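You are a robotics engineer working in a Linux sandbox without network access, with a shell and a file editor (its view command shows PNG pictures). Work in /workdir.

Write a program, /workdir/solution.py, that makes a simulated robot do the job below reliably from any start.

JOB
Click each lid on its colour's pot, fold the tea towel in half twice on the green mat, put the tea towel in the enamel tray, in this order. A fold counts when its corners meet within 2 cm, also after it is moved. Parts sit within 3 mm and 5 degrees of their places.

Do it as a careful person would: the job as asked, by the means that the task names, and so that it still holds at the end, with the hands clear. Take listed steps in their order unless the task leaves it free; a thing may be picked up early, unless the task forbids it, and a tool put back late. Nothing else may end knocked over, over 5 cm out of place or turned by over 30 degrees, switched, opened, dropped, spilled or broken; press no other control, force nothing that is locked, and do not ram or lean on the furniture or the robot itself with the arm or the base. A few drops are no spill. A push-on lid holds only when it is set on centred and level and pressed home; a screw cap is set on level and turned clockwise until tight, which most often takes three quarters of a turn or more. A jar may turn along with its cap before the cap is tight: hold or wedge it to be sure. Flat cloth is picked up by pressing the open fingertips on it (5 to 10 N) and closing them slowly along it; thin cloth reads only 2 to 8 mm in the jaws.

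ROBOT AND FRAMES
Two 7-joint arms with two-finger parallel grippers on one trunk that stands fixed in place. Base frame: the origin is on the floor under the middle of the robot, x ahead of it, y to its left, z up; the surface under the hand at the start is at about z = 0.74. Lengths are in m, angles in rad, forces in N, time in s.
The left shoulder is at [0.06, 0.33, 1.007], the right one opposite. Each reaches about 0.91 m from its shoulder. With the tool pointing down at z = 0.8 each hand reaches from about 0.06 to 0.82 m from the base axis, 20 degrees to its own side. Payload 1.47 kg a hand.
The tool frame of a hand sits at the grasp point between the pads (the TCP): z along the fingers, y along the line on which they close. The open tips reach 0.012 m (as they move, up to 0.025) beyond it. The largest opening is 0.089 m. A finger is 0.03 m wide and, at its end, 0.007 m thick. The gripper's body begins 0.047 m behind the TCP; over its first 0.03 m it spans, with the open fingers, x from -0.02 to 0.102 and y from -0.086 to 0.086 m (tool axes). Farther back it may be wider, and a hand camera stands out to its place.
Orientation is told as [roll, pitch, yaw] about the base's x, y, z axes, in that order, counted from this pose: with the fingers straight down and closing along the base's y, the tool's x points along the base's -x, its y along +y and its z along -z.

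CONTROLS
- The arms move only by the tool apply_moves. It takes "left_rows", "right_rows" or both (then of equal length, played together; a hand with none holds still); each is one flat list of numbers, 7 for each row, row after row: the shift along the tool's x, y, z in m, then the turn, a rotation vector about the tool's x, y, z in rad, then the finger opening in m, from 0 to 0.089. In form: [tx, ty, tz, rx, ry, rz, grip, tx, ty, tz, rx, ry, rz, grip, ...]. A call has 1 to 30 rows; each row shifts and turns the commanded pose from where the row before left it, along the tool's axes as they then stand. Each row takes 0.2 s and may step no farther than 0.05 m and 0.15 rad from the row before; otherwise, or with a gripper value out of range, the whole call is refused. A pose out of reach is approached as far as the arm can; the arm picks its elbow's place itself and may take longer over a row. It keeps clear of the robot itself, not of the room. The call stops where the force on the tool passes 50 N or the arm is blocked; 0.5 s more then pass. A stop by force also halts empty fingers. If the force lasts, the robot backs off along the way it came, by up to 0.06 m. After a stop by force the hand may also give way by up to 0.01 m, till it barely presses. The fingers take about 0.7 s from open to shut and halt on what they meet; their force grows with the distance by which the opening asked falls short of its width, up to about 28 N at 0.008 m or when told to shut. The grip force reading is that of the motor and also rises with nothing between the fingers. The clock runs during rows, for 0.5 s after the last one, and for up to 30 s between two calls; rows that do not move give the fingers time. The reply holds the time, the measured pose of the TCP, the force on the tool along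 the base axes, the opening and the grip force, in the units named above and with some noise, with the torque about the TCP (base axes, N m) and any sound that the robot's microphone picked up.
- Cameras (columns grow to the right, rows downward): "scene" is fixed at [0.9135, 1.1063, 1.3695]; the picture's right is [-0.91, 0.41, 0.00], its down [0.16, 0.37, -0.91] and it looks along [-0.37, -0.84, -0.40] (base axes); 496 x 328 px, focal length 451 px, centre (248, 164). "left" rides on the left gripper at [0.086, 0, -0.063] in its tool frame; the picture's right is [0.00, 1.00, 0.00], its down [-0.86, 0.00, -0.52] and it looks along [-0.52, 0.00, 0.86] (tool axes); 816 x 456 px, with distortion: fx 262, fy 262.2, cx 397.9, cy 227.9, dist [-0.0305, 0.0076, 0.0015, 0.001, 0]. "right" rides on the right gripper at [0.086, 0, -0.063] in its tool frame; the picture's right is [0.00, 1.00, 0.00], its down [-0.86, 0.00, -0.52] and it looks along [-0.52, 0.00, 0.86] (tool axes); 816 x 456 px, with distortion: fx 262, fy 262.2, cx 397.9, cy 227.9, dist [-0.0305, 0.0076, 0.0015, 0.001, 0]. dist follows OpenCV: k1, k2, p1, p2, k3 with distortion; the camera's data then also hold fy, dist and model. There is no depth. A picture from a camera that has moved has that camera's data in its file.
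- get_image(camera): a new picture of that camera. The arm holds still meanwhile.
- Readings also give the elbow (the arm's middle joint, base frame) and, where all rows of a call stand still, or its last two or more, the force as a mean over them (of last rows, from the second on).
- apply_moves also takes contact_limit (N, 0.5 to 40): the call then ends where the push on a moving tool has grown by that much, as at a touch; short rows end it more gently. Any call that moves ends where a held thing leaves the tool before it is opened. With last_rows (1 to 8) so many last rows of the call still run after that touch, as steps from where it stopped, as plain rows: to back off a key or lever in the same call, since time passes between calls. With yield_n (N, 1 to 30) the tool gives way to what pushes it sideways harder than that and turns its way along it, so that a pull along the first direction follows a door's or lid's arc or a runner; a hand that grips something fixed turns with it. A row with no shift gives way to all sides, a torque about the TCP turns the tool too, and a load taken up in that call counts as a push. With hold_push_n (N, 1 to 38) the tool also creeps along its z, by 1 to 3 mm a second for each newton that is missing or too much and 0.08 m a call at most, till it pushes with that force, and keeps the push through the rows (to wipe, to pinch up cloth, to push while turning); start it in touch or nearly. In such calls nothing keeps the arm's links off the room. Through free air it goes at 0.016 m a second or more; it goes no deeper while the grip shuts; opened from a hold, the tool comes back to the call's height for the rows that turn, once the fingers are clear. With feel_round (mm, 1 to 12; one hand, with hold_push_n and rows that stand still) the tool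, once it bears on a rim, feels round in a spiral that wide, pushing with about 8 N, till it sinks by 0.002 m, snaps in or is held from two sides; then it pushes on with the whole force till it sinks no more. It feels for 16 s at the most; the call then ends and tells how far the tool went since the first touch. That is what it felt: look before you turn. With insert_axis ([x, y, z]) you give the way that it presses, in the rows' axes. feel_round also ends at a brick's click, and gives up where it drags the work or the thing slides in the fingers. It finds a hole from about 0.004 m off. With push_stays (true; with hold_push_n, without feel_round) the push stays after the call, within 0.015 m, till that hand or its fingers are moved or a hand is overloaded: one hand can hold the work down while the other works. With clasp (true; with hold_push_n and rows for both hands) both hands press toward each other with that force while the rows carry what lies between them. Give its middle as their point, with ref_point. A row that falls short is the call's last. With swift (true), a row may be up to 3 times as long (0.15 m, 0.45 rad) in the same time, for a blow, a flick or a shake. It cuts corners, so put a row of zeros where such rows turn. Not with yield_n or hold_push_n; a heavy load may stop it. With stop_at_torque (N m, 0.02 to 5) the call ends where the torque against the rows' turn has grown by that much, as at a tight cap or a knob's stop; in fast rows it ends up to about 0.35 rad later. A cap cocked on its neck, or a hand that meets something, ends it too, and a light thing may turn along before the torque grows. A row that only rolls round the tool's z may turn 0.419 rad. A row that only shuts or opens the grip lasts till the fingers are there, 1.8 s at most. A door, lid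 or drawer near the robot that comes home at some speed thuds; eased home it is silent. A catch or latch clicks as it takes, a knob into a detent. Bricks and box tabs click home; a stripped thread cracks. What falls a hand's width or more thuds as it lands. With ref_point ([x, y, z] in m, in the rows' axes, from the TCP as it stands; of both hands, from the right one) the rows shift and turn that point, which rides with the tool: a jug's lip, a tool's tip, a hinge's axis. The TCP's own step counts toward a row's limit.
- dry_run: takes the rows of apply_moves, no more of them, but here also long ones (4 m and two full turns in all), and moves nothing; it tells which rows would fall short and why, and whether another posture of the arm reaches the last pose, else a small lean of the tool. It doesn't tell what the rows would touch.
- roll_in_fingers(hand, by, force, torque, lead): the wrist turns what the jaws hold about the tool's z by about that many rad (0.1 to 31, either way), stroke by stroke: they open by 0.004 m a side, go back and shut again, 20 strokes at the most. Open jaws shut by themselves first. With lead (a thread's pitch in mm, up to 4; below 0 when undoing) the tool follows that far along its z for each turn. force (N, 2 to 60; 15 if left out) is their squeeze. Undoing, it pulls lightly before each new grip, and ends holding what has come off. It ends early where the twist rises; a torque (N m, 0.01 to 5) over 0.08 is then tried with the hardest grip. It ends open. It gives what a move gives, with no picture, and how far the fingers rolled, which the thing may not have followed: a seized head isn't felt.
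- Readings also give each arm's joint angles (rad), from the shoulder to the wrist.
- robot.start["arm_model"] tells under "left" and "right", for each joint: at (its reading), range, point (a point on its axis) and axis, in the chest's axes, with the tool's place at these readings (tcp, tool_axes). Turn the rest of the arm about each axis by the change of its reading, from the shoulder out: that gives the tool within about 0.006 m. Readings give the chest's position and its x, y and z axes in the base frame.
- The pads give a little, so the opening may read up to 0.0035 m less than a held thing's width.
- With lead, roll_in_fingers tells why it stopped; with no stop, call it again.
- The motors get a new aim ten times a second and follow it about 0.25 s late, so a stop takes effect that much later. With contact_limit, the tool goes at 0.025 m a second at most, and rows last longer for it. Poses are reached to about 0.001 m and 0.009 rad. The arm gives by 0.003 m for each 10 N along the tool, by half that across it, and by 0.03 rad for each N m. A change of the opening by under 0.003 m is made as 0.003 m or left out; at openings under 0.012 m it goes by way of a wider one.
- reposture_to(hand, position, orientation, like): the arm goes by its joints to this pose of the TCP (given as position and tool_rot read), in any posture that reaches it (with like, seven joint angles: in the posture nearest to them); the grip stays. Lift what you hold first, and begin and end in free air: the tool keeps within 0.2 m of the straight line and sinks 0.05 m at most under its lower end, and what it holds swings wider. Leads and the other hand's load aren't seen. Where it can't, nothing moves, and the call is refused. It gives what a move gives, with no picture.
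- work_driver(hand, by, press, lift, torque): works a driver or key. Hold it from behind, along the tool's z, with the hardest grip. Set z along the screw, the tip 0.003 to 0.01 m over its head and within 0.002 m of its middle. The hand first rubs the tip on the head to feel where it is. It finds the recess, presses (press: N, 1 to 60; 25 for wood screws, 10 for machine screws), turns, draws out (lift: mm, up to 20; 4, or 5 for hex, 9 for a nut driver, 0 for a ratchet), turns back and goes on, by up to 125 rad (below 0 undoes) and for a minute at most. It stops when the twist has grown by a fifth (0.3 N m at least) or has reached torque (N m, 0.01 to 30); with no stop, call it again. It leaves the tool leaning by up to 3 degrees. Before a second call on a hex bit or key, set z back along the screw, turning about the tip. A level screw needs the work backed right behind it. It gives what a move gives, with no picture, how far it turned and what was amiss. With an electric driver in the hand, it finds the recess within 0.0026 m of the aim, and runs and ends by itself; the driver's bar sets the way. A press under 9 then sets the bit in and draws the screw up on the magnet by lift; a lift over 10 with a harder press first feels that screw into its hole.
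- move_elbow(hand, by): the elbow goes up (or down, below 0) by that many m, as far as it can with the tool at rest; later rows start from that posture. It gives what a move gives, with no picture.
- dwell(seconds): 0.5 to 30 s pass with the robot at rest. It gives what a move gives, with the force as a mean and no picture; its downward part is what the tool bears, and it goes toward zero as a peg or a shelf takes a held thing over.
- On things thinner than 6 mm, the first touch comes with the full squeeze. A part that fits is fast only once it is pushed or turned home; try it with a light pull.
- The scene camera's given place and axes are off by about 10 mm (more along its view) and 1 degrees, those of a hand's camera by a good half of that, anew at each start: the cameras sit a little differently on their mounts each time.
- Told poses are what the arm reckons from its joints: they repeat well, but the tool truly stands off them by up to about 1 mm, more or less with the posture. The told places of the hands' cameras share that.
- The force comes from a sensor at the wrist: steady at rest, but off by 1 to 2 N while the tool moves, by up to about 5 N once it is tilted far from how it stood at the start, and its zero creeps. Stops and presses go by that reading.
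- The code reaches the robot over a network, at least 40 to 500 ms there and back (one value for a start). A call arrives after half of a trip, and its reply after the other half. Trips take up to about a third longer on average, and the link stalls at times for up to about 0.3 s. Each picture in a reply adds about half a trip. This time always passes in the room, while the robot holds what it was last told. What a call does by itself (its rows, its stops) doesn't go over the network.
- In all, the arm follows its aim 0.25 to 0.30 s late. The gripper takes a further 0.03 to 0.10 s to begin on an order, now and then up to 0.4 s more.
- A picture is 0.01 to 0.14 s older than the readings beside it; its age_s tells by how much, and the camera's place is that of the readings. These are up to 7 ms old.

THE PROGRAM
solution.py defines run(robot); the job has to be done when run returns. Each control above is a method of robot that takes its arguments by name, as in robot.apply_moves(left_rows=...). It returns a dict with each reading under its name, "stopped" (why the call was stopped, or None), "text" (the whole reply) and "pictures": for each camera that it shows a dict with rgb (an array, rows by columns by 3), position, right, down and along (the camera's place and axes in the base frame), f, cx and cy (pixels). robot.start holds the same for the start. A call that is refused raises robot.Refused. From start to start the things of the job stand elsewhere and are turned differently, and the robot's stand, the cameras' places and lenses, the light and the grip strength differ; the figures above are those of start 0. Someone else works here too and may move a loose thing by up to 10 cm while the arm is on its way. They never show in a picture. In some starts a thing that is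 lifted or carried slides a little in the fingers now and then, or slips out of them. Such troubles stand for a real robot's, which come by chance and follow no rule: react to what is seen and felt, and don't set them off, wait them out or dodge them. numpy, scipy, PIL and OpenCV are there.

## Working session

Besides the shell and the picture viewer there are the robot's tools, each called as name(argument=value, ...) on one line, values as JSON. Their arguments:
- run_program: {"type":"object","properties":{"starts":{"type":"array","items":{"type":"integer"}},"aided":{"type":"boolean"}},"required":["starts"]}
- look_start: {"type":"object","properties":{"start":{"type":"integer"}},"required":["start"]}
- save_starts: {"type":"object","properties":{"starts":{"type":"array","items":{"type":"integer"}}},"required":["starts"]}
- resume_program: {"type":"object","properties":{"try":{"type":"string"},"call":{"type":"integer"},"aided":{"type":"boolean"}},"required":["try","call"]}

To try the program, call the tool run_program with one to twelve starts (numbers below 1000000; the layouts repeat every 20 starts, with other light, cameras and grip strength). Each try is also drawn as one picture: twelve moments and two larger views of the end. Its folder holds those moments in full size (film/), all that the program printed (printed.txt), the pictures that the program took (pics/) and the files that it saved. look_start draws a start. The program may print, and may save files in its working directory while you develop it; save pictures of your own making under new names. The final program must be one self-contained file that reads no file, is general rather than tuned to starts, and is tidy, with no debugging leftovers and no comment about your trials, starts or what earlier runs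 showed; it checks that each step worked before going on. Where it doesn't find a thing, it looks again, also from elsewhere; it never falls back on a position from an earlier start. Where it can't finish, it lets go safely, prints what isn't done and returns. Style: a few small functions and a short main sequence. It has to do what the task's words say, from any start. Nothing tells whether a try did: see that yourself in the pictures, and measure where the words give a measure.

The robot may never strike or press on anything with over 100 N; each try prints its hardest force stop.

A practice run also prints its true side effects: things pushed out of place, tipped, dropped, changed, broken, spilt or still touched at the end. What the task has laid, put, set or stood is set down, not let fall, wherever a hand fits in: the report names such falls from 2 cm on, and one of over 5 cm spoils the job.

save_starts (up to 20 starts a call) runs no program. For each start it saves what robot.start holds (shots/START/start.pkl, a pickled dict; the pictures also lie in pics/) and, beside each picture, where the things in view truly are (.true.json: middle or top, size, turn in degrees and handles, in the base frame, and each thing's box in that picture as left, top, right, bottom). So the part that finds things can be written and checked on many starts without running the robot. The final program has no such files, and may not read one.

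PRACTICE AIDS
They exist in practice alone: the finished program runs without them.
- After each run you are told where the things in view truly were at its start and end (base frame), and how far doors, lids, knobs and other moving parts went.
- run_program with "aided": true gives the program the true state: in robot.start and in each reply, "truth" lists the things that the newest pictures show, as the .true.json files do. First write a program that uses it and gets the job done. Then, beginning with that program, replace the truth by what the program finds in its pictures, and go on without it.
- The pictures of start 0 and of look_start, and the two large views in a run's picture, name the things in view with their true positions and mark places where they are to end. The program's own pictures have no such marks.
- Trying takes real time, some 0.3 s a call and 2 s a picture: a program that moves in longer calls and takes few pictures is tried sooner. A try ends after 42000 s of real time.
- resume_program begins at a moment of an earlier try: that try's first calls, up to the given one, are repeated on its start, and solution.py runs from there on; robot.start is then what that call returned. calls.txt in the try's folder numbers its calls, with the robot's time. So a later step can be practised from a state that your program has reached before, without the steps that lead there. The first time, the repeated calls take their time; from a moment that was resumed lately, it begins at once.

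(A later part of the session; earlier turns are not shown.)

```bash
cd /workdir; cat src/4_towel_sight.py src/6_towel.py
```

```text
# ---------------------------------------------------------------- seeing the towel

LONG, SHORT = 0.433, 0.313      # the towel's edges
STRIPES = 0.038                 # how far its pairs of stripes run from the short edges
CELL = 0.002
Tip = namedtuple('Tip', 'index place inward sharp clean long_edge')


def towel_outline(view, middle, half, z, mat):
    """The towel's outline within a box, anticlockwise and evenly spaced; empty if it isn't there."""
    cells = grid(middle - half, middle + half, CELL)
    red, blue = view.tint[..., 0], view.tint[..., 1]
    yellow = opened((blue < -0.22) & (red > -0.12) & (red < -0.41 * blue) & (view.light > 20), 1)
    yellow = view.read(yellow, cells, z) > 0.5
    not_mat = view.read((red > -0.15) & (view.light > 12), cells, z) > 0.5
    on_mat = (abs(cells - mat) < MAT_HALF - 0.008).all(-1) & (cells[..., 1] < mat[1] + 0.28)
    body = biggest(closed(yellow, 6))
    nearby = morphed(body, cv2.MORPH_DILATE, 20)
    mask = biggest(opened(closed(not_mat & np.where(on_mat, nearby, body) | body & yellow, 1), 1))
    if mask.sum() * CELL ** 2 < 0.005:
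        return np.zeros((0, 2))
    points = cells[0, 0] + border(mask)[:, ::-1] * CELL
    points = (points + np.roll(points, 1, 0) + np.roll(points, -1, 0)) / 3
    run = np.cumsum(norm(points - np.roll(points, 1, 0), axis=1))
    points = np.stack([np.interp(np.arange(0, run[-1], CELL), run, p, period=run[-1]) for p in points.T], 1)
    return points if cv2.contourArea(points.astype(np.float32), True) > 0 else points[::-1]


def area(outline):
    return cv2.contourArea(outline.astype(np.float32))


def fit_line(points):
    """Middle, direction (first to last) and scatter of points along a line."""
    middle = points.mean(0)
    _, sizes, axes = np.linalg.svd(points - middle, full_matrices=False)
    return middle, axes[0] * np.sign(axes[0] @ (points[-1] - points[0])), sizes[1] / np.sqrt(len(points))


def striped(view, corner, short_edge, long_edge):
    """0 to 1: how clearly the stripes run beside this edge of a corner."""
    spots = grid((0.006, -0.03), (0.04, 0.031), CELL) + [0, STRIPES]
    redness = np.median(view.read(view.tint[..., 0], corner + spots @ [short_edge, long_edge], TABLE + 0.004), 0)
    return np.clip((redness[10:21].mean() - max(redness[:7].mean(), redness[-6:].mean())) / 0.08, 0, 1)


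def tips(outline, view):
    """The points that jut out; 'clean' rates each as a true corner that lies flat."""
    def opening(span):
        ahead, behind = unit(np.roll(outline, -span, 0) - outline), unit(np.roll(outline, span, 0) - outline)
        return (heading(behind.T) - heading(ahead.T)) % (2 * PI), unit(ahead + behind)

    jut, inward = 0.7 * opening(10)[0] + 0.3 * opening(25)[0], opening(15)[1]
    found = []
    for i in np.flatnonzero((jut < 2.55) & (jut == np.min([np.roll(jut, k) for k in range(-14, 15)], 0))):
        (p, a, scatter_a), (q, b, scatter_b) = [
            fit_line(np.take(outline, i + way * np.arange(4, 22), 0, mode='wrap')) for way in (1, -1)]
        square, long_edge, corner = bell(a @ b, 0.35), a, outline[i]
        if square > 0.1:
            corner = p + a * np.linalg.solve(np.c_[a, -b], q - p)[0]
            square *= bell(max(scatter_a, scatter_b), 0.0025) * bell(norm(corner - outline[i]), 0.015)
            marks = striped(view, corner, a, b), striped(view, corner, b, a)
            square, long_edge = square * abs(marks[0] - marks[1]), b if marks[0] > marks[1] else a
        found.append(Tip(i, outline[i], inward[i], np.clip(2.55 - jut[i], 0, 1), square, long_edge))
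    return found


def lies_beyond(outline, pair):
    """Whether the towel lies on the far side of the line between two tips."""
    return (outline.mean(0) - pair['left'].place) @ across(pair['right'].place - pair['left'].place) > 0


def best_pair(outline, found):
    """The tips for the two hands: the ends of a long edge if possible, else far-flung ones."""
    def rating(pair):
        left, right = pair['left'], pair['right']
        span, way = norm(right.place - left.place), unit(right.place - left.place)
        overreach = sum(max(norm(from_shoulder(hand, pinch_point(pair[hand]))) - 0.71, 0) for hand in HANDS)
        if span < 0.33 or overreach > 0.04 or way[1] > -0.3:
            return 0
        between = np.roll(outline, -left.index, 0)[:(right.index - left.index) % len(outline)]
        straight = bell(np.percentile(abs((between - left.place) @ across(way)), 80), 0.02)
        pointing = left.clean * bell(norm(left.long_edge - way), 0.3) + right.clean * bell(norm(right.long_edge + way), 0.3)
        edge = (3 if lies_beyond(outline, pair) else 1.5) * pointing + 2 * straight
        return edge * bell(span - 0.42, 0.09) + 0.2 * (left.sharp + right.sharp) + 8 * (min(span, 0.5) - 0.38) - 20 * overreach

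    pair = max(({'left': left, 'right': right} for left in found for right in found), key=rating, default=None)
    return pair if pair and rating(pair) > 0.3 else None


def pinch_point(tip, inset=0.024):
    return tip.place + inset * tip.inward


Sheet = namedtuple('Sheet', 'middle along length widths near far')


def as_sheet(outline):
    """The outline taken as a rectangle: 'along' is its long axis (leftward), and 'widths' and 'near'
    give its width and its near edge's points at even steps from the right end to the left."""
    _, (a, b), turn = cv2.minAreaRect(outline.astype(np.float32))
    along = towards(np.radians(turn) + (PI / 2 if b > a else 0))
    along *= np.sign(along[1] or 1)
    away = -across(along)
    s, t = outline @ along, outline @ away
    ends = np.percentile(s, [4, 96])
    stations = np.linspace(ends[0] + 0.025, ends[1] - 0.025, 21)
    near, far = np.array([[f(t[abs(s - k) < 0.003]) for k in stations] for f in (np.min, np.max)])
    middle = ends.mean() * along + np.median(near + far) / 2 * away
    edges = [np.outer(stations, along) + np.outer(edge, away) for edge in (near, far)]
    return Sheet(middle, along, ends[1] - ends[0], far - near, *edges)


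def exit_point(outline, start, way):
    """Where the line from start along way leaves the outline."""
    close = abs((outline - start) @ across(way)) < 0.012
    reach = (outline[close] - start) @ way
    return start + way * np.median(reach[reach > reach.max() - 0.01])


def sheet_corners(outline):
    """The corners of a spread towel as {(hand, edge): (tip, inward, shortfall)}; edge is -1 near, 1 far.
    The shortfall is how far the tip stays inside the rectangle that the towel's edges mark."""
    def misfit(x):
        local = (outline - x[:2]) @ np.c_[across(towards(x[2])), towards(x[2])]
        return softened((abs(local) - [SHORT / 2, LONG / 2]).max(1) / 0.002)

    sheet = as_sheet(outline)
    x = least_squares(misfit, np.r_[sheet.middle, heading(sheet.along)], x_scale=0.003).x
    found = {}
    for hand in HANDS:
        for edge in (-1, 1):
            sideways, forward = SIDE[hand] * towards(x[2]), -edge * across(towards(x[2]))
            outward = unit(sideways + forward)
            beyond = (outline - x[:2] - sideways * LONG / 2 - forward * SHORT / 2) @ outward
            found[hand, edge] = outline[beyond > beyond.max() - 0.002].mean(0), -outward, -beyond.max()
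    return found


# ---------------------------------------------------------------- handling the towel

def near_line(rig):
    """The x on which the towel's near edge is laid."""
    return max(rig.mat[0] - MAT_HALF[0] + 0.02, 0.37)


def look_at_mat(rig):
    """Lifts both hands clear; gives the towel's outline and the view."""
    aims = {'left': at('left', rig.mat + [-0.1, 0.5], 1.02, PI),
            'right': camera_over([max(rig.mat[0] - 0.05, 0.46), rig.mat[1]], 0.5, -PI)}
    rig.go({hand: [rig.nudged(hand, z=max(0, 0.9 - rig.pose(hand)[2])), aims[hand]] for hand in HANDS},
           grip=OPEN, swift=True)
    view = rig.view('right')
    return towel_outline(view, rig.mat, MAT_HALF + 0.1, TABLE + 0.003, rig.mat), view


def squeeze(rig, hands, opening, force):
    """Presses the open fingertips on the cloth and closes them slowly."""
    gaps = [opening, *np.arange(opening, 0.0135, -0.005), 0, 0, 0, 0]
    rig.grip.update(dict.fromkeys(hands, 0))
    rows = [[0.0002 * (-1) ** k, 0, 0, 0, 0, 0, gap] for k, gap in enumerate(gaps)]
    rig.play(dict.fromkeys(hands, rows), hold_push_n=force)


def widen(rig, outward, opening, force=6):
    """Presses the fingertips on the cloth and parts them: one stays, one strokes it {hand: outward}."""
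    rows = {}
    for hand, way in outward.items():
        pose = rig.pose(hand)
        gaps = np.r_[[rig.grip[hand]] * 3, np.linspace(max(rig.grip[hand] + 0.005, 0.014), opening, 10), opening]
        path = np.c_[np.outer(gaps / 2, way), -0.0115 * (gaps / 0.085) ** 3] @ tool_axes(pose[3], pose[4:])
        path[1::2, 0] += 0.0002
        rows[hand] = np.c_[np.diff(path, axis=0), np.zeros((len(gaps) - 1, 3)), gaps[1:]]
    rig.grip.update(dict.fromkeys(outward, opening))
    rig.play(rows, hold_push_n=force)
    rig.go({hand: [rig.pose(hand) + [0, 0, 0.04, 0, 0, 0]] for hand in outward})


def come_down(rig, poses, opening):
    rig.go({hand: [at(hand, pose, pose[2] + 0.06, pose[3])] for hand, pose in poses.items()}, grip=opening, swift=True)
    rig.go({hand: [pose] for hand, pose in poses.items()}, step=0.03)


def pinch(rig, spots, opening=0.045, force=7):
    """Pinches up the cloth at {hand: (xy, yaw)}; tells whether every hand got some."""
    come_down(rig, {hand: touching(hand, xy, TABLE + 0.03, yaw) for hand, (xy, yaw) in spots.items()}, opening)
    squeeze(rig, spots, opening, force)
    return rig.holds(*spots)


def smooth(rig, corners):
    """Pulls the creases out of corners {hand: (tip, inward, _)}, then strokes their tips flat."""
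    outward = {hand: -inward for hand, (_, inward, _) in corners.items()}
    for inset, opening, tilt in ((0.028, 0.045, 0), (0.04, 0.014, 0.035)):
        poses = {}
        for hand, (tip, inward, _) in corners.items():
            yaw = yaw_closing_along(hand, heading(inward), tip)
            poses[hand] = touching(hand, tip + inset * inward, TABLE + 0.029, yaw, -0.035 * inward)
            poses[hand][4:] -= tilt * inward
        come_down(rig, poses, opening)
        widen(rig, outward, 0.085)


def pinch_tips(rig, found, turn):
    """Pinches {hand: tip}, a little deeper after a miss; the wrists keep room for a later turn."""
    for inset in (0.024, 0.033):
        pinch(rig, {hand: (pinch_point(tip, inset), yaw_closing_along(hand, heading(tip.inward), tip.place, turn))
                    for hand, tip in found.items() if not rig.holds(hand)})
        if rig.holds(*found):
            return True
    return False


def pinch_middle(rig, xy, yaw):
    """Pinches up both layers of the doubled towel; any other hold is spread out again."""
    pinch(rig, {'right': (xy, yaw)}, 0.082, 10)
    rig.go({'right': [at('right', xy, TABLE + 0.07, yaw)]})
    if 0.0027 < rig.gap('right') < 0.0095:
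        return True
    rig.go({'right': [touching('right', xy, TABLE + 0.031, yaw)]})
    widen(rig, {'right': np.zeros(2)}, 0.085)
    return False


def let_go(rig, hands, onward=(0, 0)):
    rig.fingers(hands, [0.015, 0.028])
    rig.go({hand: [rig.nudged(hand, *onward, 0.03)] for hand in hands}, step=0.015)


def put_down(rig):
    """Lowers whatever cloth is still held on to the mat and opens the hands."""
    for hand in HANDS:
        pose = rig.pose(hand)
        if rig.holds(hand) and pose[2] > TABLE + 0.06:
            spot = [near_line(rig) + 0.1, rig.mat[1] + 0.12 * SIDE[hand]]
            rig.go({hand: [at(hand, spot, pose[2], pose[3]), at(hand, spot, TABLE + 0.045, pose[3])]})
    shut = [hand for hand in HANDS if rig.grip[hand] == 0]
    if shut:
        let_go(rig, shut)


def drag_out(rig, tip):
    """Lifts the towel by one tip, so that it falls open, and trails it along the mat."""
    turn = (PI / 2 - heading(tip.inward) + PI / 2) % PI - PI / 2
    if pinch_tips(rig, {'right': tip}, turn):
        x, y, yaw = near_line(rig) + 0.1, rig.mat[1], rig.pose('right')[3]
        lift = [rig.nudged('right', z=0.02), at('right', (tip.place + rig.mat) / 2, 1.05, yaw),
                at('right', (x + 0.04, y + 0.23), 1.31, yaw + turn)]
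        path = ((x + 0.04, y + 0.23), 1.27), ((x, y - 0.24), 0.8), ((x, y - 0.27), 0.775)
        if rig.go({'right': lift}):
            rig.go({'right': [at('right', spot, z, yaw + turn) for spot, z in path]})
    put_down(rig)


def lay_out(rig, depth, slack, way):
    """Lifts what both hands hold, draws it taut and lays it on the mat, moving along x that way (1 or -1)."""
    left, right = rig.pose('left'), rig.pose('right')
    span, turn = norm(left[:2] - right[:2]) - 0.012, PI / 2 - heading(left - right)
    yaw = {'left': left[3] + turn, 'right': right[3] + turn}

    def poses(*path):
        return {hand: [at(hand, (x, rig.mat[1] + 0.02 + SIDE[hand] * span / 2), z, yaw[hand]) for x, z in path]
                for hand in HANDS}

    near, closer = near_line(rig), 0.006 * unit(left - right)[:2]
    ways = poses((near + 0.05, TABLE + depth + 0.09))
    for hand in HANDS:
        ways[hand][:0] = [rig.nudged(hand, *(-SIDE[hand] * closer), height) for height in (0.015, 0.08)]
    if not rig.go(ways) or not rig.holds(*HANDS):
        return False
    rig.go({'right': [rig.nudged('right', y=-0.09)]}, step=0.005, contact_limit=2)
    span = rig.pose('left')[1] - rig.pose('right')[1] - slack
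    if span > 0.43 and depth > SHORT / 2:
        depth -= 0.04
    farthest = 0.06 + np.sqrt(0.85 ** 2 - (rig.mat[1] - 0.11) ** 2)
    start, end = (near - 0.11, near + depth) if way > 0 else (min(near + depth + 0.135, farthest), near + 0.025)
    top = TABLE + depth + 0.035
    path = (start, top + 0.04), (start + 0.01 * way, top), (end - 0.04 * way, TABLE + 0.055), (end, TABLE + 0.034)
    if not rig.holds(*HANDS) or not rig.go(poses(*path)) or not rig.holds(*HANDS):
        return False
    if way > 0:
        let_go(rig, HANDS, (0.025, 0))
    else:
        widen(rig, {hand: across(towards(yaw[hand])) * np.sign(np.sin(yaw[hand])) for hand in HANDS}, 0.055)
    rig.free_edge = -way
    return True


def trail(rig, hand, path):
    """Moves what the hand holds through [(xy, height, yaw), ...]; tells whether it is still held."""
    return rig.go({hand: [at(hand, xy, TABLE + height, yaw) for xy, height, yaw in path]}) and rig.holds(hand)


def free_edge(rig, sheet):
    return sheet.near if rig.free_edge < 0 else sheet.far


def lies_flat(rig, outline):
    sheet = as_sheet(outline)
    return (abs(sheet.length - LONG) < 0.015 and sheet.along[1] > 0.9 and sheet.widths.min() > SHORT - 0.035
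            and fit_line(free_edge(rig, sheet))[2] < 0.005)


def smoothed(rig, outline):
    """Smooths the corners of the spread towel; gives its outline once they all lie square, else None."""
    due = sheet_corners(outline)
    for _ in range(3):
        for edge in (-1, 1):
            corners = {hand: due[hand, edge] for hand in HANDS if (hand, edge) in due}
            if corners:
                smooth(rig, corners)
        outline, _ = look_at_mat(rig)
        if not len(outline) or not lies_flat(rig, outline):
            return None
        due = {key: corner for key, corner in sheet_corners(outline).items() if corner[2] > 0.009}
        if not due:
            return outline
    return None


def spread(rig, tangled):
    """Spreads the towel on the mat and gives its outline; a tangled one is first shaken out."""
    pair, turn_over = None, False
    for _ in range(12):
        outline, view = look_at_mat(rig)
        if not len(outline):
            continue
        if lies_flat(rig, outline) and not turn_over:
            outline, turn_over = smoothed(rig, outline), True
            if outline is not None:
                return outline
            continue
        found = tips(outline, view)
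        pair = None if tangled or pair and area(outline) < 0.05 else best_pair(outline, found)
        if pair:
            neat = area(outline) > 0.095 and lies_beyond(outline, pair) and not turn_over
            if pinch_tips(rig, pair, PI / 2 - heading(pair['left'].place - pair['right'].place)):
                lay_out(rig, SHORT - 0.03, 0.01, -1 if neat else 1)
            put_down(rig)
        else:
            drag_out(rig, max(found, key=lambda tip: tip.clean + 2 * norm(tip.place - outline.mean(0))
                              - 20 * max(norm(from_shoulder('right', pinch_point(tip))) - 0.71, 0)))
        tangled = turn_over = False
    raise Unfinished('the towel could not be spread out')


def fold_first(rig, outline):
    """Lifts the towel by the ends of its long middle line and lays it down doubled."""
    sheet = as_sheet(outline)
    middle = free_edge(rig, sheet) + rig.free_edge * across(sheet.along) * SHORT / 2
    turn = PI / 2 - heading(sheet.along)
    spots = {}
    for hand, end in zip(HANDS, (middle[-3:], middle[:3])):
        outward = SIDE[hand] * sheet.along
        xy = exit_point(outline, end.mean(0), outward) - 0.022 * outward
        spots[hand] = xy, yaw_closing_along(hand, heading(across(outward)), xy, turn)
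    done = pinch(rig, spots) and lay_out(rig, SHORT / 2 - 0.01, 0.005, 1)
    put_down(rig)
    return done


def middle_line(outline):
    """Both ends (right, left) of the line that runs along the middle of a folded towel."""
    sheet = as_sheet(outline)
    middle, along, _ = fit_line((sheet.near + sheet.far) / 2)
    return exit_point(outline, middle, -along), exit_point(outline, middle, along)


def fold_second(rig, outline, tray):
    """Lifts the doubled towel by its middle and lays it down doubled again, heading for the tray."""
    right, left = middle_line(outline)
    middle, turn = (right + left) / 2, PI / 2 - heading(left - right)
    yaw = yaw_closing_along('right', heading(left - right), middle, turn)
    if not pinch_middle(rig, middle, yaw):
        return None
    end = np.array([min(tray[0] - 0.01, 0.72), np.clip(0.04, rig.mat[1] + 0.2, rig.mat[1] + 0.28)])
    landing = (0.39, 0.25), (0.37, 0.232), (0.24, 0.185), (0.03, 0.055), (0, 0.034)
    path = [(middle, 0.1, yaw), (middle, 0.26, yaw)] + [(end - [0, back], height, yaw + turn) for back, height in landing]
    if not trail(rig, 'right', path):
        put_down(rig)
        return None
    let_go(rig, ['right'])
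    return end


def carry(rig, fold, tray):
    """Takes the folded towel by its fold and draws it into the tray."""
    come_down(rig, {'left': touching('left', fold, TABLE + 0.033, PI)}, 0.05)
    rig.fingers(['left'], [0.04, 0.03, 0.02, 0.013, 0, 0])
    if not rig.holds('left') and not pinch(rig, {'left': (fold - [0, 0.003], PI)}, 0.055, 10):
        return False
    steps = (-0.16, 0.1), (0.04, 0.1), (0.085, 0.065), (0.11, 0.047)
    if not trail(rig, 'left', [(fold + [0, 0.01], 0.06, PI)] + [(tray + [0, y], height, PI) for y, height in steps]):
        return False
    let_go(rig, ['left'])
    return True
```

```bash
cd /workdir; cat dev/x_base.py dev/m_towel.py dev/wrap.py dev/mk.sh dev/xmk.sh; cat dev/vis2.py
```

```text
import re as _re, os as _os
def boot(robot, rundir):
    L = open('/workdir/runs/%s/log.txt' % rundir).read(); x = np.array(_re.findall(r'\nmat \[([^\]]*)\]', L)[-1].split(), float)
    rig = Rig(robot); rig.mount = {'left': x[:6], 'right': x[6:12]}; rig.mat = x[12:14]
    for h in HANDS: rig.grip[h] = 0 if rig.gap(h) < 0.013 else rig.gap(h)
    return rig
def corners(rig, tag, hand='right'):
    T = [x for x in rig.last.get('truth') or [] if x['name'] == 'tea towel']
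    if T:
        C = np.array(T[0]['own_corners']); p = rig.pose(hand)
        log('C', tag, np.round(1e3 * (C - [p[0], p[1], 0.74])).astype(int).tolist(), 'max', int(1e3 * max(norm(a - b) for a in C for b in C)))
def variant(n):
    for k in range(n):
        try: _os.mkdir('/workdir/dev/lock/%d' % k); return k
        except FileExistsError: pass
    return n - 1
def wait(rig, hand, n=5):
    rig.play({hand: [[0] * 6 + [rig.grip[hand]]] * n})
def true_corners(rig):
    return np.array([x for x in rig.last['truth'] if x['name'] == 'tea towel'][0]['own_corners'])
def narrow(rig, hand, start, end, force, bias=np.zeros(2), n=8):
    pose = rig.pose(hand)
    gaps = np.r_[[start] * 3, np.linspace(start, end, n + 1)[1:], end]
    path = np.c_[np.outer(gaps / 2, bias), -0.0115 * (gaps / 0.085) ** 3] @ tool_axes(pose[3], pose[4:])
    path[1::2, 0] += 0.0002
    rig.grip[hand] = end
    rig.play({hand: np.c_[np.diff(path, axis=0), np.zeros((len(gaps) - 1, 3)), gaps[1:]]}, hold_push_n=force)
def square_up(rig, hand, tip, inward, depth, ends, floor=TABLE, force=4):
    yaw = yaw_closing_along(hand, heading(across(inward)), tip)
    come_down(rig, {hand: touching(hand, tip + (depth - 0.015) * inward, floor + 0.018, yaw)}, 0.085)
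    gap = 0.085
    for end in ends:
        narrow(rig, hand, gap, end, force, n=max(2, int((gap - end) / 0.005))); gap = end; corners(rig, 'narrowed %.3f' % end, hand)
    rig.go({hand: [rig.pose(hand) + [0, 0, 0.002, 0, 0, 0], rig.pose(hand) + [0, 0, 0.05, 0, 0, 0]]}, grip=gap + 0.008)
    corners(rig, 'squared', hand)
def slide(rig, hand, xy, yaw, shift, floor=TABLE, force=4, opening=0.06):
    come_down(rig, {hand: touching(hand, xy, floor + 0.03, yaw)}, opening)
    pose = rig.pose(hand); n = int(norm(shift) / 0.003) + 1
    step = np.r_[shift / n, 0] @ tool_axes(pose[3], pose[4:])
    rig.play({hand: [[0.0002 * (-1) ** k, 0, 0, 0, 0, 0, opening] for k in range(4)] + [[*step, 0, 0, 0, opening]] * n}, hold_push_n=force)
    corners(rig, 'slid', hand)
    rig.go({hand: [rig.pose(hand) + [0, 0, 0.05, 0, 0, 0]]}); corners(rig, 'lifted', hand)
def fence(rig, hand, edge, inward, ends, floor=TABLE, force=5):
    """edge: point on the protruding end; the outer finger lands on it, the inner one stays."""
    yaw = yaw_closing_along(hand, heading(inward), edge)
    come_down(rig, {hand: touching(hand, edge + (0.0425 + 0.004) * inward, floor + 0.021, yaw)}, 0.085)
    gap = 0.085
    for end in ends:
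        narrow(rig, hand, gap, end, force, bias=-inward, n=max(2, int((gap - end) / 0.005))); gap = end; corners(rig, 'fence %.3f' % end, hand)
    rig.go({hand: [rig.pose(hand) + [0, 0, 0.05, 0, 0, 0]]}, step=0.02)
    corners(rig, 'fenced', hand)
def park(rig, hand):
    rig.go({hand: [at(hand, (0.35, 0.47 * SIDE[hand]), 1.05, SIDE[hand] * PI)]}, swift=True)
def sweep(rig, hand, outward, gaps, force):
    """Pressed finger move; the finger on the outward side moves, the other stays."""
    pose, gaps = rig.pose(hand), np.asarray(gaps, float)
    real = np.maximum(gaps, 0.005)
    path = np.c_[np.outer(real / 2, outward), -0.0115 * (real / 0.085) ** 3] @ tool_axes(pose[3], pose[4:])
    path[1::2, 0] += 0.0002
    rig.grip[hand] = gaps[-1]
    rig.play({hand: np.c_[np.diff(path, axis=0), np.zeros((len(gaps) - 1, 3)), gaps[1:]]}, hold_push_n=force)
def grab_end(rig, hand, edge, outward, floor, depth=0.06, force=7):
    opening = depth + 0.008
    yaw = yaw_closing_along(hand, heading(outward), edge)
    come_down(rig, {hand: touching(hand, edge + (opening / 2 - depth) * outward, floor + 0.029, yaw)}, opening)
    sweep(rig, hand, outward, [opening] * 4 + list(np.linspace(opening, 0.014, 11)[1:]) + [0] * 4, force)
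    return yaw
def drop_end(rig, hand, outward, opening=0.075, force=6):
    sweep(rig, hand, outward, [0] * 4 + list(np.linspace(0.014, opening, 10)) + [opening], force)
    corners(rig, 'stroked', hand)
    rig.go({hand: [rig.pose(hand) + [0, 0, 0.04, 0, 0, 0]]})
def pair(centre, way, span, z, leans):
    """way: heading of the strip; left takes the near side"""
    side = across(towards(way)); out = {}
    for hand, lean in zip(HANDS, leans):
        s = SIDE[hand] * side
        out[hand] = at(hand, centre + s * (span / 2 - 0.015), z + 0.015 * np.sin(lean), way - PI / 2 - (PI if hand == 'right' else 0), -s * lean)
    return out
def both(rig, *poses, **kw):
    return rig.go({h: [p[h] for p in poses] for h in HANDS}, **kw)
def close_pressed(rig, hands, start, end, force, settle=3):
    n = max(2, int(round((start - end) / 0.005)))
    gaps = np.r_[[start] * settle, np.linspace(start, end, n + 1)[1:], end]
    rig.grip.update(dict.fromkeys(hands, end))
    rig.play(dict.fromkeys(hands, [[0.0002 * (-1) ** k, 0, 0, 0, 0, 0, g] for k, g in enumerate(gaps)]), hold_push_n=force)
def lengths(rig, tag, d):
    C = true_corners(rig)[[0, 3, 2, 1]]; T = [x for x in rig.last['truth'] if x['name'] == 'tea towel'][0]
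    log('L', tag, 'along', np.round(-1e3 * (C[:, :2] - C[0, :2]) @ d).tolist(), 'side', np.round(1e3 * (C[:, :2] - C[0, :2]) @ across(d)).tolist(), 'z', np.round(1e3 * (C[:, 2] - 0.74)).tolist(),
        'max', int(1e3 * max(norm(a - b) for a in C for b in C)), 'top', T['top_z'], 'c0', C[0, :2])
def jog(rig, hand, stop, d, travel, floor=TABLE, tilt=0.08, force=5, hold=0.015):
    opening = travel + hold
    pose = touching(hand, stop + d * opening / 2, floor + 0.032, yaw_closing_along(hand, heading(d), stop))
    pose[4:] += tilt * d; pose[:2] -= 0.024 * tilt * d
    come_down(rig, {hand: pose}, opening)
    sweep(rig, hand, d, [opening] * 5 + list(np.linspace(opening, hold, int(travel / 0.004) + 2)[1:]) + [hold] * 2, force); lengths(rig, 'jogged', d); rig.view(hand)
    rig.go({hand: [rig.pose(hand) + [0, 0, 0.05, 0, 0, 0]]}); lengths(rig, 'lifted', d)
def push_end(rig, hand, start, d, travels, floor, force=4):
    yaw = yaw_closing_along(hand, heading(d), start)
    come_down(rig, {hand: touching(hand, start - 0.007 * d, floor + 0.028, yaw)}, 0.0)
    pose = rig.pose(hand); axes = tool_axes(pose[3], pose[4:])
    for k, travel in enumerate(travels):
        n = int(travel / 0.003) + 1; step = np.r_[d * travel / n, 0] @ axes
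        rig.play({hand: [[0.0002 * (-1) ** j, 0, 0, 0, 0, 0, 0] for j in range(4 if k == 0 else 0)] + [[*step, 0, 0, 0, 0]] * n}, hold_push_n=force)
        lengths(rig, 'pushed', d); rig.view(hand)
    rig.go({hand: [rig.nudged(hand, *(-0.004 * d), 0.003), rig.nudged(hand, *(-0.004 * d), 0.05)]}); lengths(rig, 'off', d)
def survey(rig):
    V = [(h, View(rig.robot.start['pictures'][h], np.zeros(6))) for h in HANDS]
    rig.go({'left': [at('left', (0.4, 0.33), 1.1, PI, np.array([0.2, 0]))], 'right': [at('right', (0.45, -0.22), 1.15, -PI, np.array([0.35, 0]))]}, swift=True)
    V += [(h, rig.view(h)) for h in HANDS]
    calibrate(rig, V)
    rack = rig.mat + [-0.18, 0.49]
    for l, r in ((at('left', rack + [0, -0.1], 0.95, PI / 2), camera_over(rig.mat + [-0.1, -0.05], 0.47, -PI / 2)),
                 (at('left', rack + [0, 0.08], 0.95, 1.5 * PI), camera_over(rig.mat + [-0.1, -0.1], 0.4, -1.5 * PI)),
                 (camera_over(rig.mat + [-0.03, 0.28], 0.45, PI), camera_over(rig.mat + [-0.05, -0.12], 0.45, -PI))):
        rig.go({'left': [l], 'right': [r]}, swift=True)
        V += [(h, rig.view(h)) for h in HANDS]
    calibrate(rig, V)
def run(robot):
    rig = Rig(robot)
    survey(rig)
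    tangled = False
    for _ in range(1):
        outline = spread(rig, tangled); tangled = True; s = as_sheet(outline); log('FLAT', round(s.length, 4), s.widths.round(3).tolist())
        if not fold_first(rig, outline): continue
        outline, view = look_at_mat(rig); s = as_sheet(outline)
        log('STRIP', round(s.length, 4), s.widths.round(3).tolist())
        if s.widths.max() > 0.21 or abs(s.length - LONG) > 0.04: continue
        if not fold_second(rig, outline): continue
        outline, view = look_at_mat(rig); s = as_sheet(outline)
        log('PACKET', round(s.length, 4), s.widths.round(3).tolist())
        if s.widths.max() > 0.22 or abs(s.length - LONG / 2) > 0.04: continue
        tray = rig.mat + [0.05, 0.49]
        carry(rig, outline, tray)
        rig.go({'left': [rig.nudged('left', z=0.1), camera_over(tray - [0.03, 0], 0.3, PI)]}, grip=OPEN, swift=True); rig.view('left')
        return


# ======== development wrapper
import pickle as _pickle, time as _time
_LOG = open('log.txt', 'w')
def log(*a): print(*a, file=_LOG, flush=True)
def _short(v):
    if isinstance(v, np.ndarray): return str(v.round(4).tolist()) if v.size < 13 else '<%s>' % (v.shape,)
    if isinstance(v, (float, np.floating)): return '%.4f' % v
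    if isinstance(v, dict): return '{' + ', '.join('%s: %s' % (k, _short(x)) for k, x in v.items()) + '}'
    if isinstance(v, (list, tuple)): return '(' + ', '.join(map(_short, v[:8])) + ')'
    if isinstance(v, (Rig, View)): return type(v).__name__
    return str(v)
def _towel(r):
    T = [x for x in r.get('truth') or [] if x['name'] == 'tea towel']
    if not T: return ''
    C = np.array(T[0]['own_corners'])
    return 'D%s Z%s' % ([int(1e3 * norm(C[i] - C[j])) for i, j in ((0, 3), (1, 2), (0, 1), (2, 3), (0, 2), (1, 3))], [int(round(1e3 * (z - 0.74))) for z in C[:, 2]])
class _Proxy:
    def __init__(s, robot): s._r = robot; s.start = robot.start; s.Refused = robot.Refused; s.n = 0; s.k = 0; s.rig = None
    def __getattr__(s, name):
        f = getattr(s._r, name)
        def call(**kw):
            t = _time.time(); r = f(**kw); s.k += 1
            if name == 'get_image':
                s.n += 1; _pickle.dump(r, open('shot%03d_%s.pkl' % (s.n, kw['camera']), 'wb'))
                T = [x for x in r.get('truth') or [] if x['name'] == 'tea towel']; extra = ''
                if T:
                    C = np.array(T[0]['own_corners'])
                    extra = '%s open %.2f d %s' % (C.tolist(), T[0]['lies_open'], [int(1e3 * norm(C[i] - C[j])) for i, j in ((0, 3), (1, 2), (0, 1), (2, 3), (0, 2), (1, 3))])
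                log('  #%d shot%03d_%s' % (s.k, s.n, kw['camera']), extra)
            else:
                hs = [h for h in HANDS if h + '_rows' in kw or kw.get('hand') == h]
                log('  #%d t=%.1f real %.0f' % (s.k, r['time_s'], _time.time() - t), *['%s %s %s F%s gap %.4f %s' % (h[0], r[h + '_position'], np.round(r[h + '_tool_rot'], 2).tolist(), r[h + '_wrist_force'], r[h + '_finger_gap'], r[h + '_gripper_force']) for h in hs],
                    {k: v for k, v in kw.items() if 'rows' not in k and k != 'swift'} or '', r['stopped'] or '', *[l for l in r['text'].split('\n') if 'heard' in l or 'short' in l or 'felt' in l or 'feel' in l], _towel(r))
            return r
        return call
def _trace(name):
    f = globals()[name]
    def g(*a, **kw):
        log('>', name, ', '.join(_short(x) for x in a if not isinstance(x, (Rig, View))))
        r = f(*a, **kw)
        log('<', name, _short(r))
        if name == 'calibrate': log('mat', np.r_[a[0].mount['left'], a[0].mount['right'], a[0].mat].round(4))
        return r
    globals()[name] = g
for _n in TRACE: _trace(_n)
_run = run
def run(robot):
    try: _run(_Proxy(robot))
    except Unfinished as e: log('UNFINISHED', e)
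    except Exception:
        import traceback; log(traceback.format_exc()); raise
#!/bin/bash
# usage: mk.sh main.py "traced names"
cd /workdir; { cat src/[0-6]_*.py; cat $1; echo "TRACE = '$2'.split()"; cat dev/wrap.py; } > solution.py; python3 -m pyflakes solution.py 2>/dev/null; python3 -c "import ast;ast.parse(open('/workdir/solution.py').read())"
#!/bin/bash
cd /workdir; cat dev/x_base.py $1 > /tmp/x_main.py; dev/mk.sh /tmp/x_main.py "$2"
from vis import *
# log(red/green), log(blue/green) under white light
TINTS = {'wood': (0.21, -0.31), 'mat': (-0.44, -0.17), 'plain': (0.0, 0.0), 'pink': (0.33, 0.2),
         'green': (-0.48, -0.47), 'red': (0.85, -0.03)}
NAMES = list(TINTS)
LID = (0.021, 0.016, 0.757)
POT = (0.018, 0.028, 0.775)
def white_point(view):
    rg, bg, g = chroma(view.rgb)
    m = green_mask(view.rgb)
    return np.array([np.median(rg[m]), np.median(bg[m])]) - TINTS['mat']
def classify(view, white):
    rg, bg, g = chroma(view.rgb)
    d = [np.hypot(rg - white[0] - a, bg - white[1] - b) for a, b in TINTS.values()]
    lab = np.argmin(d, 0)
    lab[(g < 35) & (np.hypot(rg - white[0], bg - white[1]) < 0.3)] = NAMES.index('plain')
    return lab.astype(np.uint8), g
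def colour_mask(view, colour):
    if colour == 'white': return (view.lab == 2) & (view.g > 85)
    if colour == 'black': return (view.lab == 2) & (view.g < 135)
    return view.lab == NAMES.index(colour)
def disc(r, res):
    k = np.arange(-int(0.036 / res), int(0.036 / res) + 1) * res
    return (np.hypot(*np.meshgrid(k, k)) < r).astype(np.float32)
def spots(view, colour, lo, hi):
    res = 0.002
    own = view.plan(lo, hi, 0.77, res, colour_mask(view, colour).astype(np.float32))
    inner, ring = disc(0.017, res), disc(0.035, res) - disc(0.027, res)
    score = cv2.filter2D(own, -1, inner / inner.sum() - 1.5 * ring / ring.sum())
    out = []
    while score.max() > 0.3 and len(out) < 6:
        i, j = np.unravel_index(score.argmax(), score.shape)
        out.append((lo + np.array([i, j]) * res, score[i, j]))
        cv2.circle(score, (int(j), int(i)), 18, 0, -1)
    return out
RING = np.c_[np.cos(np.arange(96) * np.pi / 48), np.sin(np.arange(96) * np.pi / 48)]
def rims(x, shape):
    r, h, _ = shape
    pts = np.vstack([np.c_[RING * r, np.full(96, s * h / 2)] for s in (1, -1)])
    return Rot.from_rotvec([x[3], x[4], 0]).apply(pts) + x[:3]
def outline_edges(view, pts, colour, span):
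    n = RING[::2]
    px = view.pixel(pts)
    at = px[np.argmax(px @ n.T, 0)]
    s = np.arange(-span - 2.5, span + 2.6, 0.5)
    line = at[:, None] + s[:, None] * n[:, None]
    prof = sample(view.rgb.astype(np.float32), line)
    own = sample(colour_mask(view, colour).astype(np.float32), line)
    back = sample((view.lab < 2).astype(np.float32), line)
    grad = np.linalg.norm(prof[:, 6:-4] - prof[:, 4:-6], axis=2)
    fit = grad * own[:, :-10] * back[:, 10:]
    k = fit.argmax(1)
    w = np.maximum(grad - 0.5 * grad[np.arange(len(k)), k][:, None], 0) * (np.abs(np.arange(grad.shape[1]) - k[:, None]) <= 3)
    off = (w * s[5:-5]).sum(1) / np.maximum(w.sum(1), 1e-6)
    h, wd = view.lab.shape
    ok = (fit.max(1) > 5) & (np.abs(at - [wd / 2, h / 2]) < [wd / 2 - 4, h / 2 - 4]).all(1)
    return n[ok], ((at * n).sum(1) + off)[ok]
def fit_round(views, colour, shape, x, free):
    x0 = np.array(x, float); x = x0.copy()
    sigma = np.array([1, 1, 0.01, 0.5, 0.5]) * free
    for span, scale in ((0.009, 2), (0.005, 1), (0.002, 0.5)):
        edges = [outline_edges(v, rims(x, shape), colour, np.ceil(span * v.K[0, 0] / np.linalg.norm(v.p - x[:3]))) for v in views]
        def misfit(u):
            pts = rims(x0 + u * sigma, shape)
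            return np.concatenate([(v.pixel(pts) @ n.T).max(0) - d for v, (n, d) in zip(views, edges)])
        def cost(u):
            r = misfit(u) / scale
            return np.r_[np.sign(r) * np.sqrt(np.log1p(r * r)), u]
        u = least_squares(cost, (x - x0) / np.maximum(sigma, 1e-9), x_scale=[0.002, 0.002, 0.3, 0.3, 0.3], max_nfev=12).x
        x = x0 + u * sigma
    r = misfit(u)
    return x, np.sum(np.abs(r) < 0.7) / (48 * len(views)), (np.median(r) if len(r) else 0)
```

```bash
cd /workdir; ls -la --time-style=full-iso runs | tail -12; cat runs/050_start17/log.txt | cut -c1-260; sed -n '/^def run/,/^TRACE/p' runs/050_start17/solution.py; sed -n '/^def run/,/^TRACE/p' runs/033_start17/solution.py; cat runs/033_start17/log.txt | cut -c1-260
```

```text
drwxr-xr-x  4 agent agent 4096 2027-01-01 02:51:43.363267793 +0000 040_start17
drwxr-xr-x  4 agent agent 4096 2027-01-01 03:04:32.819300248 +0000 041_start17
drwxr-xr-x  4 agent agent 4096 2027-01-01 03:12:10.575319555 +0000 042_start17
drwxr-xr-x  4 agent agent 4096 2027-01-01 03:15:31.359328024 +0000 043_start17
drwxr-xr-x  4 agent agent 4096 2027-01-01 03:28:31.199360916 +0000 044_start17
drwxr-xr-x  4 agent agent 4096 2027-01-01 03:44:47.723402104 +0000 045_start17
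drwxr-xr-x  4 agent agent 4096 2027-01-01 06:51:10.235873764 +0000 046_start17
drwxr-xr-x  4 agent agent 4096 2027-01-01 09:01:46.608204289 +0000 047_start17
drwxr-xr-x  4 agent agent 4096 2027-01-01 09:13:38.112234299 +0000 048_start17
drwxr-xr-x  4 agent agent 4096 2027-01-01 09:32:10.676281225 +0000 049_start17
drwxr-xr-x  4 agent agent 4096 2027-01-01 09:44:36.696312691 +0000 050_start17
drwxr-xr-x  4 agent agent 4096 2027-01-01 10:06:03.436366964 +0000 051_start17
ends [0.199 0.188 0.171 0.198]
L before along [0.0, 1.0, 28.0, 11.0] side [0.0, 5.0, -7.0, -4.0] z [14.0, 16.0, 14.0, 16.0] max 29 top 0.783 c0 [0.424 0.199]
  #1 t=263.5 real 5 l [0.4855, 0.1544, 0.8403] [-0.01, -0.01, 3.14] F[0.0, -0.5, 0.6] gap 0.0000 22.2   D[5, 17, 11, 29, 28, 13] Z[14, 16, 14, 16]
  #2 t=265.6 real 7 l [0.4856, 0.1556, 0.7815] [0.0, 0.0, -3.14] F[0.0, -0.3, 0.2] gap 0.0000 22.2   D[5, 17, 11, 29, 28, 13] Z[14, 16, 14, 16]
  #3 t=269.0 real 28 l [0.4869, 0.1772, 0.7771] [0.0, 0.0, -3.14] F[0.6, -2.6, 4.1] gap 0.0000 21.8 {'hold_push_n': 4}  D[5, 16, 12, 29, 28, 14] Z[14, 16, 14, 16]
L pushed along [0.0, 1.0, 28.0, 12.0] side [0.0, 5.0, -6.0, -4.0] z [14.0, 16.0, 14.0, 16.0] max 29 top 0.782 c0 [0.425 0.216]
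  #4 shot001_left [[0.425, 0.216, 0.754], [0.429, 0.204, 0.756], [0.431, 0.188, 0.754], [0.42, 0.215, 0.756]] open 0.24 d [5, 16, 12, 29, 28, 14]
  #5 t=271.7 real 25 l [0.486, 0.1914, 0.7771] [0.0, 0.0, -3.14] F[-0.8, -3.4, 5.1] gap 0.0000 22.2 {'hold_push_n': 4}  D[5, 16, 12, 28, 27, 13] Z[14, 17, 14, 16]
L pushed along [0.0, 1.0, 27.0, 11.0] side [0.0, 5.0, -6.0, -4.0] z [14.0, 16.0, 14.0, 17.0] max 28 top 0.783 c0 [0.424 0.23 ]
  #6 shot002_left [[0.424, 0.231, 0.754], [0.428, 0.22, 0.757], [0.43, 0.203, 0.754], [0.419, 0.229, 0.756]] open 0.24 d [5, 17, 12, 28, 28, 12]
  #7 t=274.0 real 24 l [0.4857, 0.2014, 0.7771] [0.0, 0.0, -3.14] F[0.7, -0.5, 3.4] gap 0.0000 22.1 {'hold_push_n': 4}  D[5, 17, 12, 28, 28, 12] Z[14, 17, 14, 16]
L pushed along [0.0, 2.0, 28.0, 11.0] side [0.0, 5.0, -6.0, -4.0] z [14.0, 16.0, 14.0, 17.0] max 28 top 0.782 c0 [0.424 0.241]
  #8 shot003_left [[0.424, 0.241, 0.754], [0.428, 0.23, 0.757], [0.43, 0.213, 0.754], [0.419, 0.239, 0.756]] open 0.24 d [5, 17, 12, 28, 28, 12]
  #9 t=276.0 real 17 l [0.485, 0.1977, 0.825] [0.0, 0.0, -3.14] F[-0.2, -0.1, -0.1] gap 0.0000 21.4   D[5, 16, 12, 28, 28, 13] Z[14, 16, 14, 16]
L off along [0.0, 2.0, 28.0, 12.0] side [0.0, 5.0, -6.0, -4.0] z [14.0, 16.0, 14.0, 16.0] max 28 top 0.782 c0 [0.424 0.241]
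  #10 t=278.1 real 6 l [0.4109, 0.2686, 0.9219] [0.0, 0.36, 3.14] F[0.2, -0.4, 0.1] gap 0.0888 0.0   D[5, 16, 12, 28, 28, 13] Z[14, 16, 14, 16]
  #11 shot004_left [[0.424, 0.241, 0.754], [0.428, 0.229, 0.756], [0.43, 0.213, 0.754], [0.419, 0.239, 0.756]] open 0.24 d [5, 16, 12, 28, 28, 13]
def run(robot):
    rig = boot(robot, '017_start17'); v = variant(2)
    tray = np.array([0.5, 0.27]); Y = np.array([0, 1.0]); Z = np.zeros(2); T = TABLE + 0.013
    if v == 0:
        view = rig.view('right'); outline = towel_outline(view, rig.mat, MAT_HALF + 0.1, TABLE + 0.027, rig.mat)
        end, fold = middle_line(outline); d = unit(fold - end); log(v, end, fold, d); lengths(rig, 'start', d)
        park(rig, 'right'); yaw = heading(d) + PI / 2; O = 0.044
        p = fold + 0.012 * across(d) + (0.004 - O / 2) * d
        come_down(rig, {'left': at('left', p, TABLE + 0.031, yaw, Z)}, O); lengths(rig, 'down', d); rig.view('left')
        gaps = np.array([O, 0.036, 0.028, 0.02, 0.014, 0.006])
        rig.play({'left': [[*(np.r_[d * (a - b) / 2, 0] @ tool_axes(yaw, Z)), 0, 0, 0, b] for a, b in zip(gaps, gaps[1:])]}); rig.grip['left'] = 0.006
        lengths(rig, 'shut', d); rig.view('left'); p = rig.pose('left')[:2]
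        rig.go({'left': [at('left', p - b * d, TABLE + h, yaw, Z) for b, h in ((0.01, 0.07), (0.1, 0.2), (0.1, 0.28))]}, step=0.04); lengths(rig, 'hang', d); rig.view('left')
        rig.go({'left': [at('left', tray + [0, 0.17], T + 0.28, PI, Z), at('left', tray + [0, 0.15], T + 0.26, PI, Z)]}); lengths(rig, 'over', -Y)
        rig.go({'left': [at('left', tray + y * Y, T + h, PI, Z) for y, h in ((0.09, 0.21), (0.03, 0.16), (-0.07, 0.06), (-0.095, 0.034))]}, step=0.025); lengths(rig, 'land', -Y); rig.view('left')
        rig.fingers(['left'], [0.016, 0.03]); rig.go({'left': [rig.nudged('left', y=-0.02, z=0.003), rig.nudged('left', y=-0.025, z=0.04)]}, step=0.01); lengths(rig, 'released', -Y)
        rig.go({'left': [rig.nudged('left', z=0.05), camera_over((0.47, 0.27), 0.27, PI)]}, grip=OPEN, swift=True); rig.view('left')
        d = -Y
    else:
        d = Y
    C = true_corners(rig); s = C[:, :2] @ d; log('ends', s)
    lengths(rig, 'before', d); spread_ = s.max() - s.min()
    start = np.array([C[:, 0].mean() + 0.06, 0]) + (s.min() - 0.009) * d
    push_end(rig, 'left', start, d, [0.009 + spread_ / 2, spread_ / 2, 0.008], T)
    rig.go({'left': [rig.nudged('left', z=0.05), camera_over((0.47, 0.27), 0.27, PI)]}, grip=OPEN, swift=True); rig.view('left')
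TRACE = ''.split()
def run(robot):
    try: _run(_Proxy(robot))
    except Unfinished as e: log('UNFINISHED', e)
    except Exception:
        import traceback; log(traceback.format_exc()); raise
def run(robot):
    rig = boot(robot, '017_start17')
    view = rig.view('right')
    outline = towel_outline(view, rig.mat, MAT_HALF + 0.1, TABLE + 0.008, rig.mat)
    park(rig, 'right')
    up = np.array([0, 1.0]); s = as_sheet(outline); fold = exit_point(outline, s.middle, up); log('fold', fold)
    yaw = grab_end(rig, 'left', fold, up, TABLE + 0.003, depth=0.065, force=7); corners(rig, 'grabbed', 'left')
    rig.view('left')
    tray = np.array([0.5, 0.27]); p = rig.pose('left')
    def path(*steps, step=0.03):
        rig.go({'left': [at('left', xy, TABLE + 0.026 + h, yaw) for xy, h in steps]}, step=step)
    path((p[:2] + [0.003, 0.02], 0.025), (tray - [0.02, 0.2], 0.055), (tray - [0, 0.1], 0.055)); corners(rig, 'over', 'left')
    rig.view('left')
    path((tray + [0, 0.03], 0.05), (tray + [0, 0.07], 0.022)); corners(rig, 'in', 'left')
    drop_end(rig, 'left', up, 0.05, 4); corners(rig, 'released', 'left')
    rig.go({'left': [camera_over(tray, 0.27, PI)]}, swift=True, grip=OPEN); rig.view('left')
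    log(robot.start.get('arm_model'))
TRACE = ''.split()
def run(robot):
    try: _run(_Proxy(robot))
    except Unfinished as e: log('UNFINISHED', e)
    except Exception:
        import traceback; log(traceback.format_exc()); raise
  #1 shot001_right [[0.373, -0.211, 0.741], [0.373, -0.184, 0.745], [0.382, -0.219, 0.743], [0.376, -0.213, 0.742]] open 0.27 d [3, 36, 27, 8, 12, 29]
  #2 t=205.7 real 7 r [0.3489, -0.4709, 1.0504] [-0.0, -0.0, -3.14] F[0.3, 0.1, -0.1] gap 0.0888 0.0   D[3, 36, 27, 8, 12, 29] Z[1, 5, 3, 2]
fold [0.44894406 0.0153    ]
  #3 t=207.7 real 8 l [0.4465, -0.0139, 0.8318] [-0.0, 0.0, 3.13] F[-0.1, -0.3, -0.2] gap 0.0727 0.1   D[3, 36, 27, 8, 12, 29] Z[1, 5, 3, 2]
  #4 t=209.2 real 7 l [0.4494, -0.0134, 0.7725] [0.0, 0.0, -3.14] F[0.1, -0.2, 0.3] gap 0.0727 0.1   D[3, 36, 27, 8, 12, 29] Z[1, 5, 3, 2]
  #5 t=213.7 real 79 l [0.4512, -0.0478, 0.7679] [0.01, 0.0, 3.14] F[0.0, 2.3, 7.3] gap 0.0079 24.5 {'hold_push_n': 7}  D[3, 35, 27, 8, 11, 28] Z[1, 5, 2, 2]
C grabbed [[-78, -165, 1], [-78, -138, 5], [-69, -172, 2], [-75, -166, 2]] max 35
  #6 shot002_left [[0.373, -0.213, 0.741], [0.373, -0.186, 0.745], [0.382, -0.22, 0.742], [0.376, -0.214, 0.742]] open 0.23 d [3, 35, 27, 8, 11, 28]
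  #7 t=217.4 real 84 l [0.4979, 0.1701, 0.8182] [0.0, -0.0, 3.14] F[-0.1, -0.4, 0.2] gap 0.0079 23.6   D[3, 35, 29, 8, 11, 30] Z[1, 5, 3, 2]
C over [[-80, -155, 1], [-79, -126, 5], [-70, -160, 3], [-77, -156, 2]] max 35
  #8 shot003_left [[0.418, 0.015, 0.741], [0.419, 0.044, 0.745], [0.428, 0.01, 0.743], [0.421, 0.014, 0.742]] open 0.21 d [3, 35, 29, 8, 11, 30]
  #9 t=220.4 real 78 l [0.4993, 0.3405, 0.7884] [-0.01, 0.0, -3.14] F[0.1, -0.4, 0.1] gap 0.0079 22.9   D[4, 37, 39, 4, 6, 35] Z[14, 18, 17, 16]
C in [[-76, -175, 14], [-81, -136, 18], [-71, -172, 17], [-75, -170, 16]] max 39
  #10 t=224.2 real 80 l [0.4999, 0.3619, 0.779] [0.0, 0.0, -3.14] F[-0.1, -1.2, 4.0] gap 0.0499 1.3 {'hold_push_n': 4}  D[4, 37, 39, 4, 6, 35] Z[14, 18, 17, 16]
C stroked [[-77, -196, 14], [-82, -157, 18], [-72, -193, 17], [-76, -192, 16]] max 39
  #11 t=225.3 real 17 l [0.4991, 0.3631, 0.8173] [0.0, 0.0, -3.14] F[0.0, -0.2, -0.2] gap 0.0496 0.2   D[4, 37, 39, 4, 6, 35] Z[14, 18, 17, 16]
C released [[-76, -197, 14], [-81, -158, 18], [-71, -194, 17], [-75, -193, 16]] max 39
  #12 t=226.8 real 5 l [0.4418, 0.2683, 0.921] [-0.0, 0.35, -3.14] F[0.3, -0.4, -0.1] gap 0.0888 0.1   D[4, 37, 39, 4, 6, 35] Z[14, 18, 17, 16]
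  #13 shot004_left [[0.423, 0.166, 0.754], [0.418, 0.205, 0.758], [0.428, 0.169, 0.757], [0.424, 0.17, 0.756]] open 0.26 d [4, 37, 39, 4, 6, 35]
{'left': {'at': [-0.5997, -0.26564, -0.32498, 2.20819, -0.09058, 1.18787, 2.26142], 'range': [[-3.05433, 3.05433], [-2.02458, 2.05949], [-3.05433, 3.05433], [-0.05236, 3.15905], [-3.05433, 3.05433], [-1.65806, 3.10669], [-3.05433, 3.05433]], 'point': [[0.06, 0
```

```bash
cd /workdir; cat dev/t_pack.py; python3 dev/t_pack.py 2 047:8 033:4
```

```text
import sys; sys.path.insert(0,'dev')
from t_pair import *
import pickle
def mount_of(d):
    L=open('runs/%s/log.txt'%d).read()
    m=re.findall(r'\nmat \[([^\]]*)\]',L)
    if not m: return mount_of('017_'+d.split('_')[1])
    return np.array(m[-1].split(),float)
if __name__=='__main__':
  ims=[]
  for spec in sys.argv[2:]:
    d,n=spec.split(':'); f=glob.glob('runs/%s/shot%03d_*.pkl'%(d,int(n)))[0]; r=pickle.load(open(f,'rb')); h=list(r['pictures'])[0]
    x=mount_of(d); v=View(r['pictures'][h],x[:6] if h=='left' else x[6:12])
    T=[t for t in r['truth'] if t['name']=='tea towel'][0]; C=np.array(T['own_corners']); c=np.array(T['centre'])
    z=0.743 if c[1]<x[13]+0.32 else 0.756
    res=0.0005; lo=c[:2]-[0.11,0.14]; im=np.ascontiguousarray(v.read(v.rgb,grid(lo,lo+[0.22-1e-6,0.28-1e-6],res),z).astype(np.uint8)[::-1,::-1,::-1])
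    H,W=im.shape[:2]; px=lambda p:(int(W-1-(p[1]-lo[1])/res),int(H-1-(p[0]-lo[0])/res))
    for k,q in enumerate(C):
        g=v.place[:2]+(q[:2]-v.place[:2])*(v.place[2]-z)/(v.place[2]-q[2]); cv2.circle(im,px(g),3,(255,0,255),1); cv2.putText(im,'%d:%d'%(k,(q[2]-z+0.003)*1000),(px(g)[0]+4,px(g)[1]+4),0,0.4,(255,0,0),1,cv2.LINE_AA)
    for k in range(0,W,20): cv2.line(im,(k,0),(k,12 if k%100==0 else 5),(255,255,255),1)
    cv2.putText(im,'%s top %d'%(spec,(T['top_z']-z+0.003)*1000),(4,H-6),0,0.5,(0,0,255),1,cv2.LINE_AA); ims.append(im)
  sheet(ims,int(sys.argv[1]),1.0)Traceback (most recent call last):
  File "/workdir/dev/t_pack.py", line 12, in <module>
    d,n=spec.split(':'); f=glob.glob('runs/%s/shot%03d_*.pkl'%(d,int(n)))[0]; r=pickle.load(open(f,'rb')); h=list(r['pictures'])[0]
                           ~~~~~~~~~~~~~~~~~~~~~~~~~~~~~~~~~~~~~~~~~~~~~~^^^
IndexError: list index out of range
```

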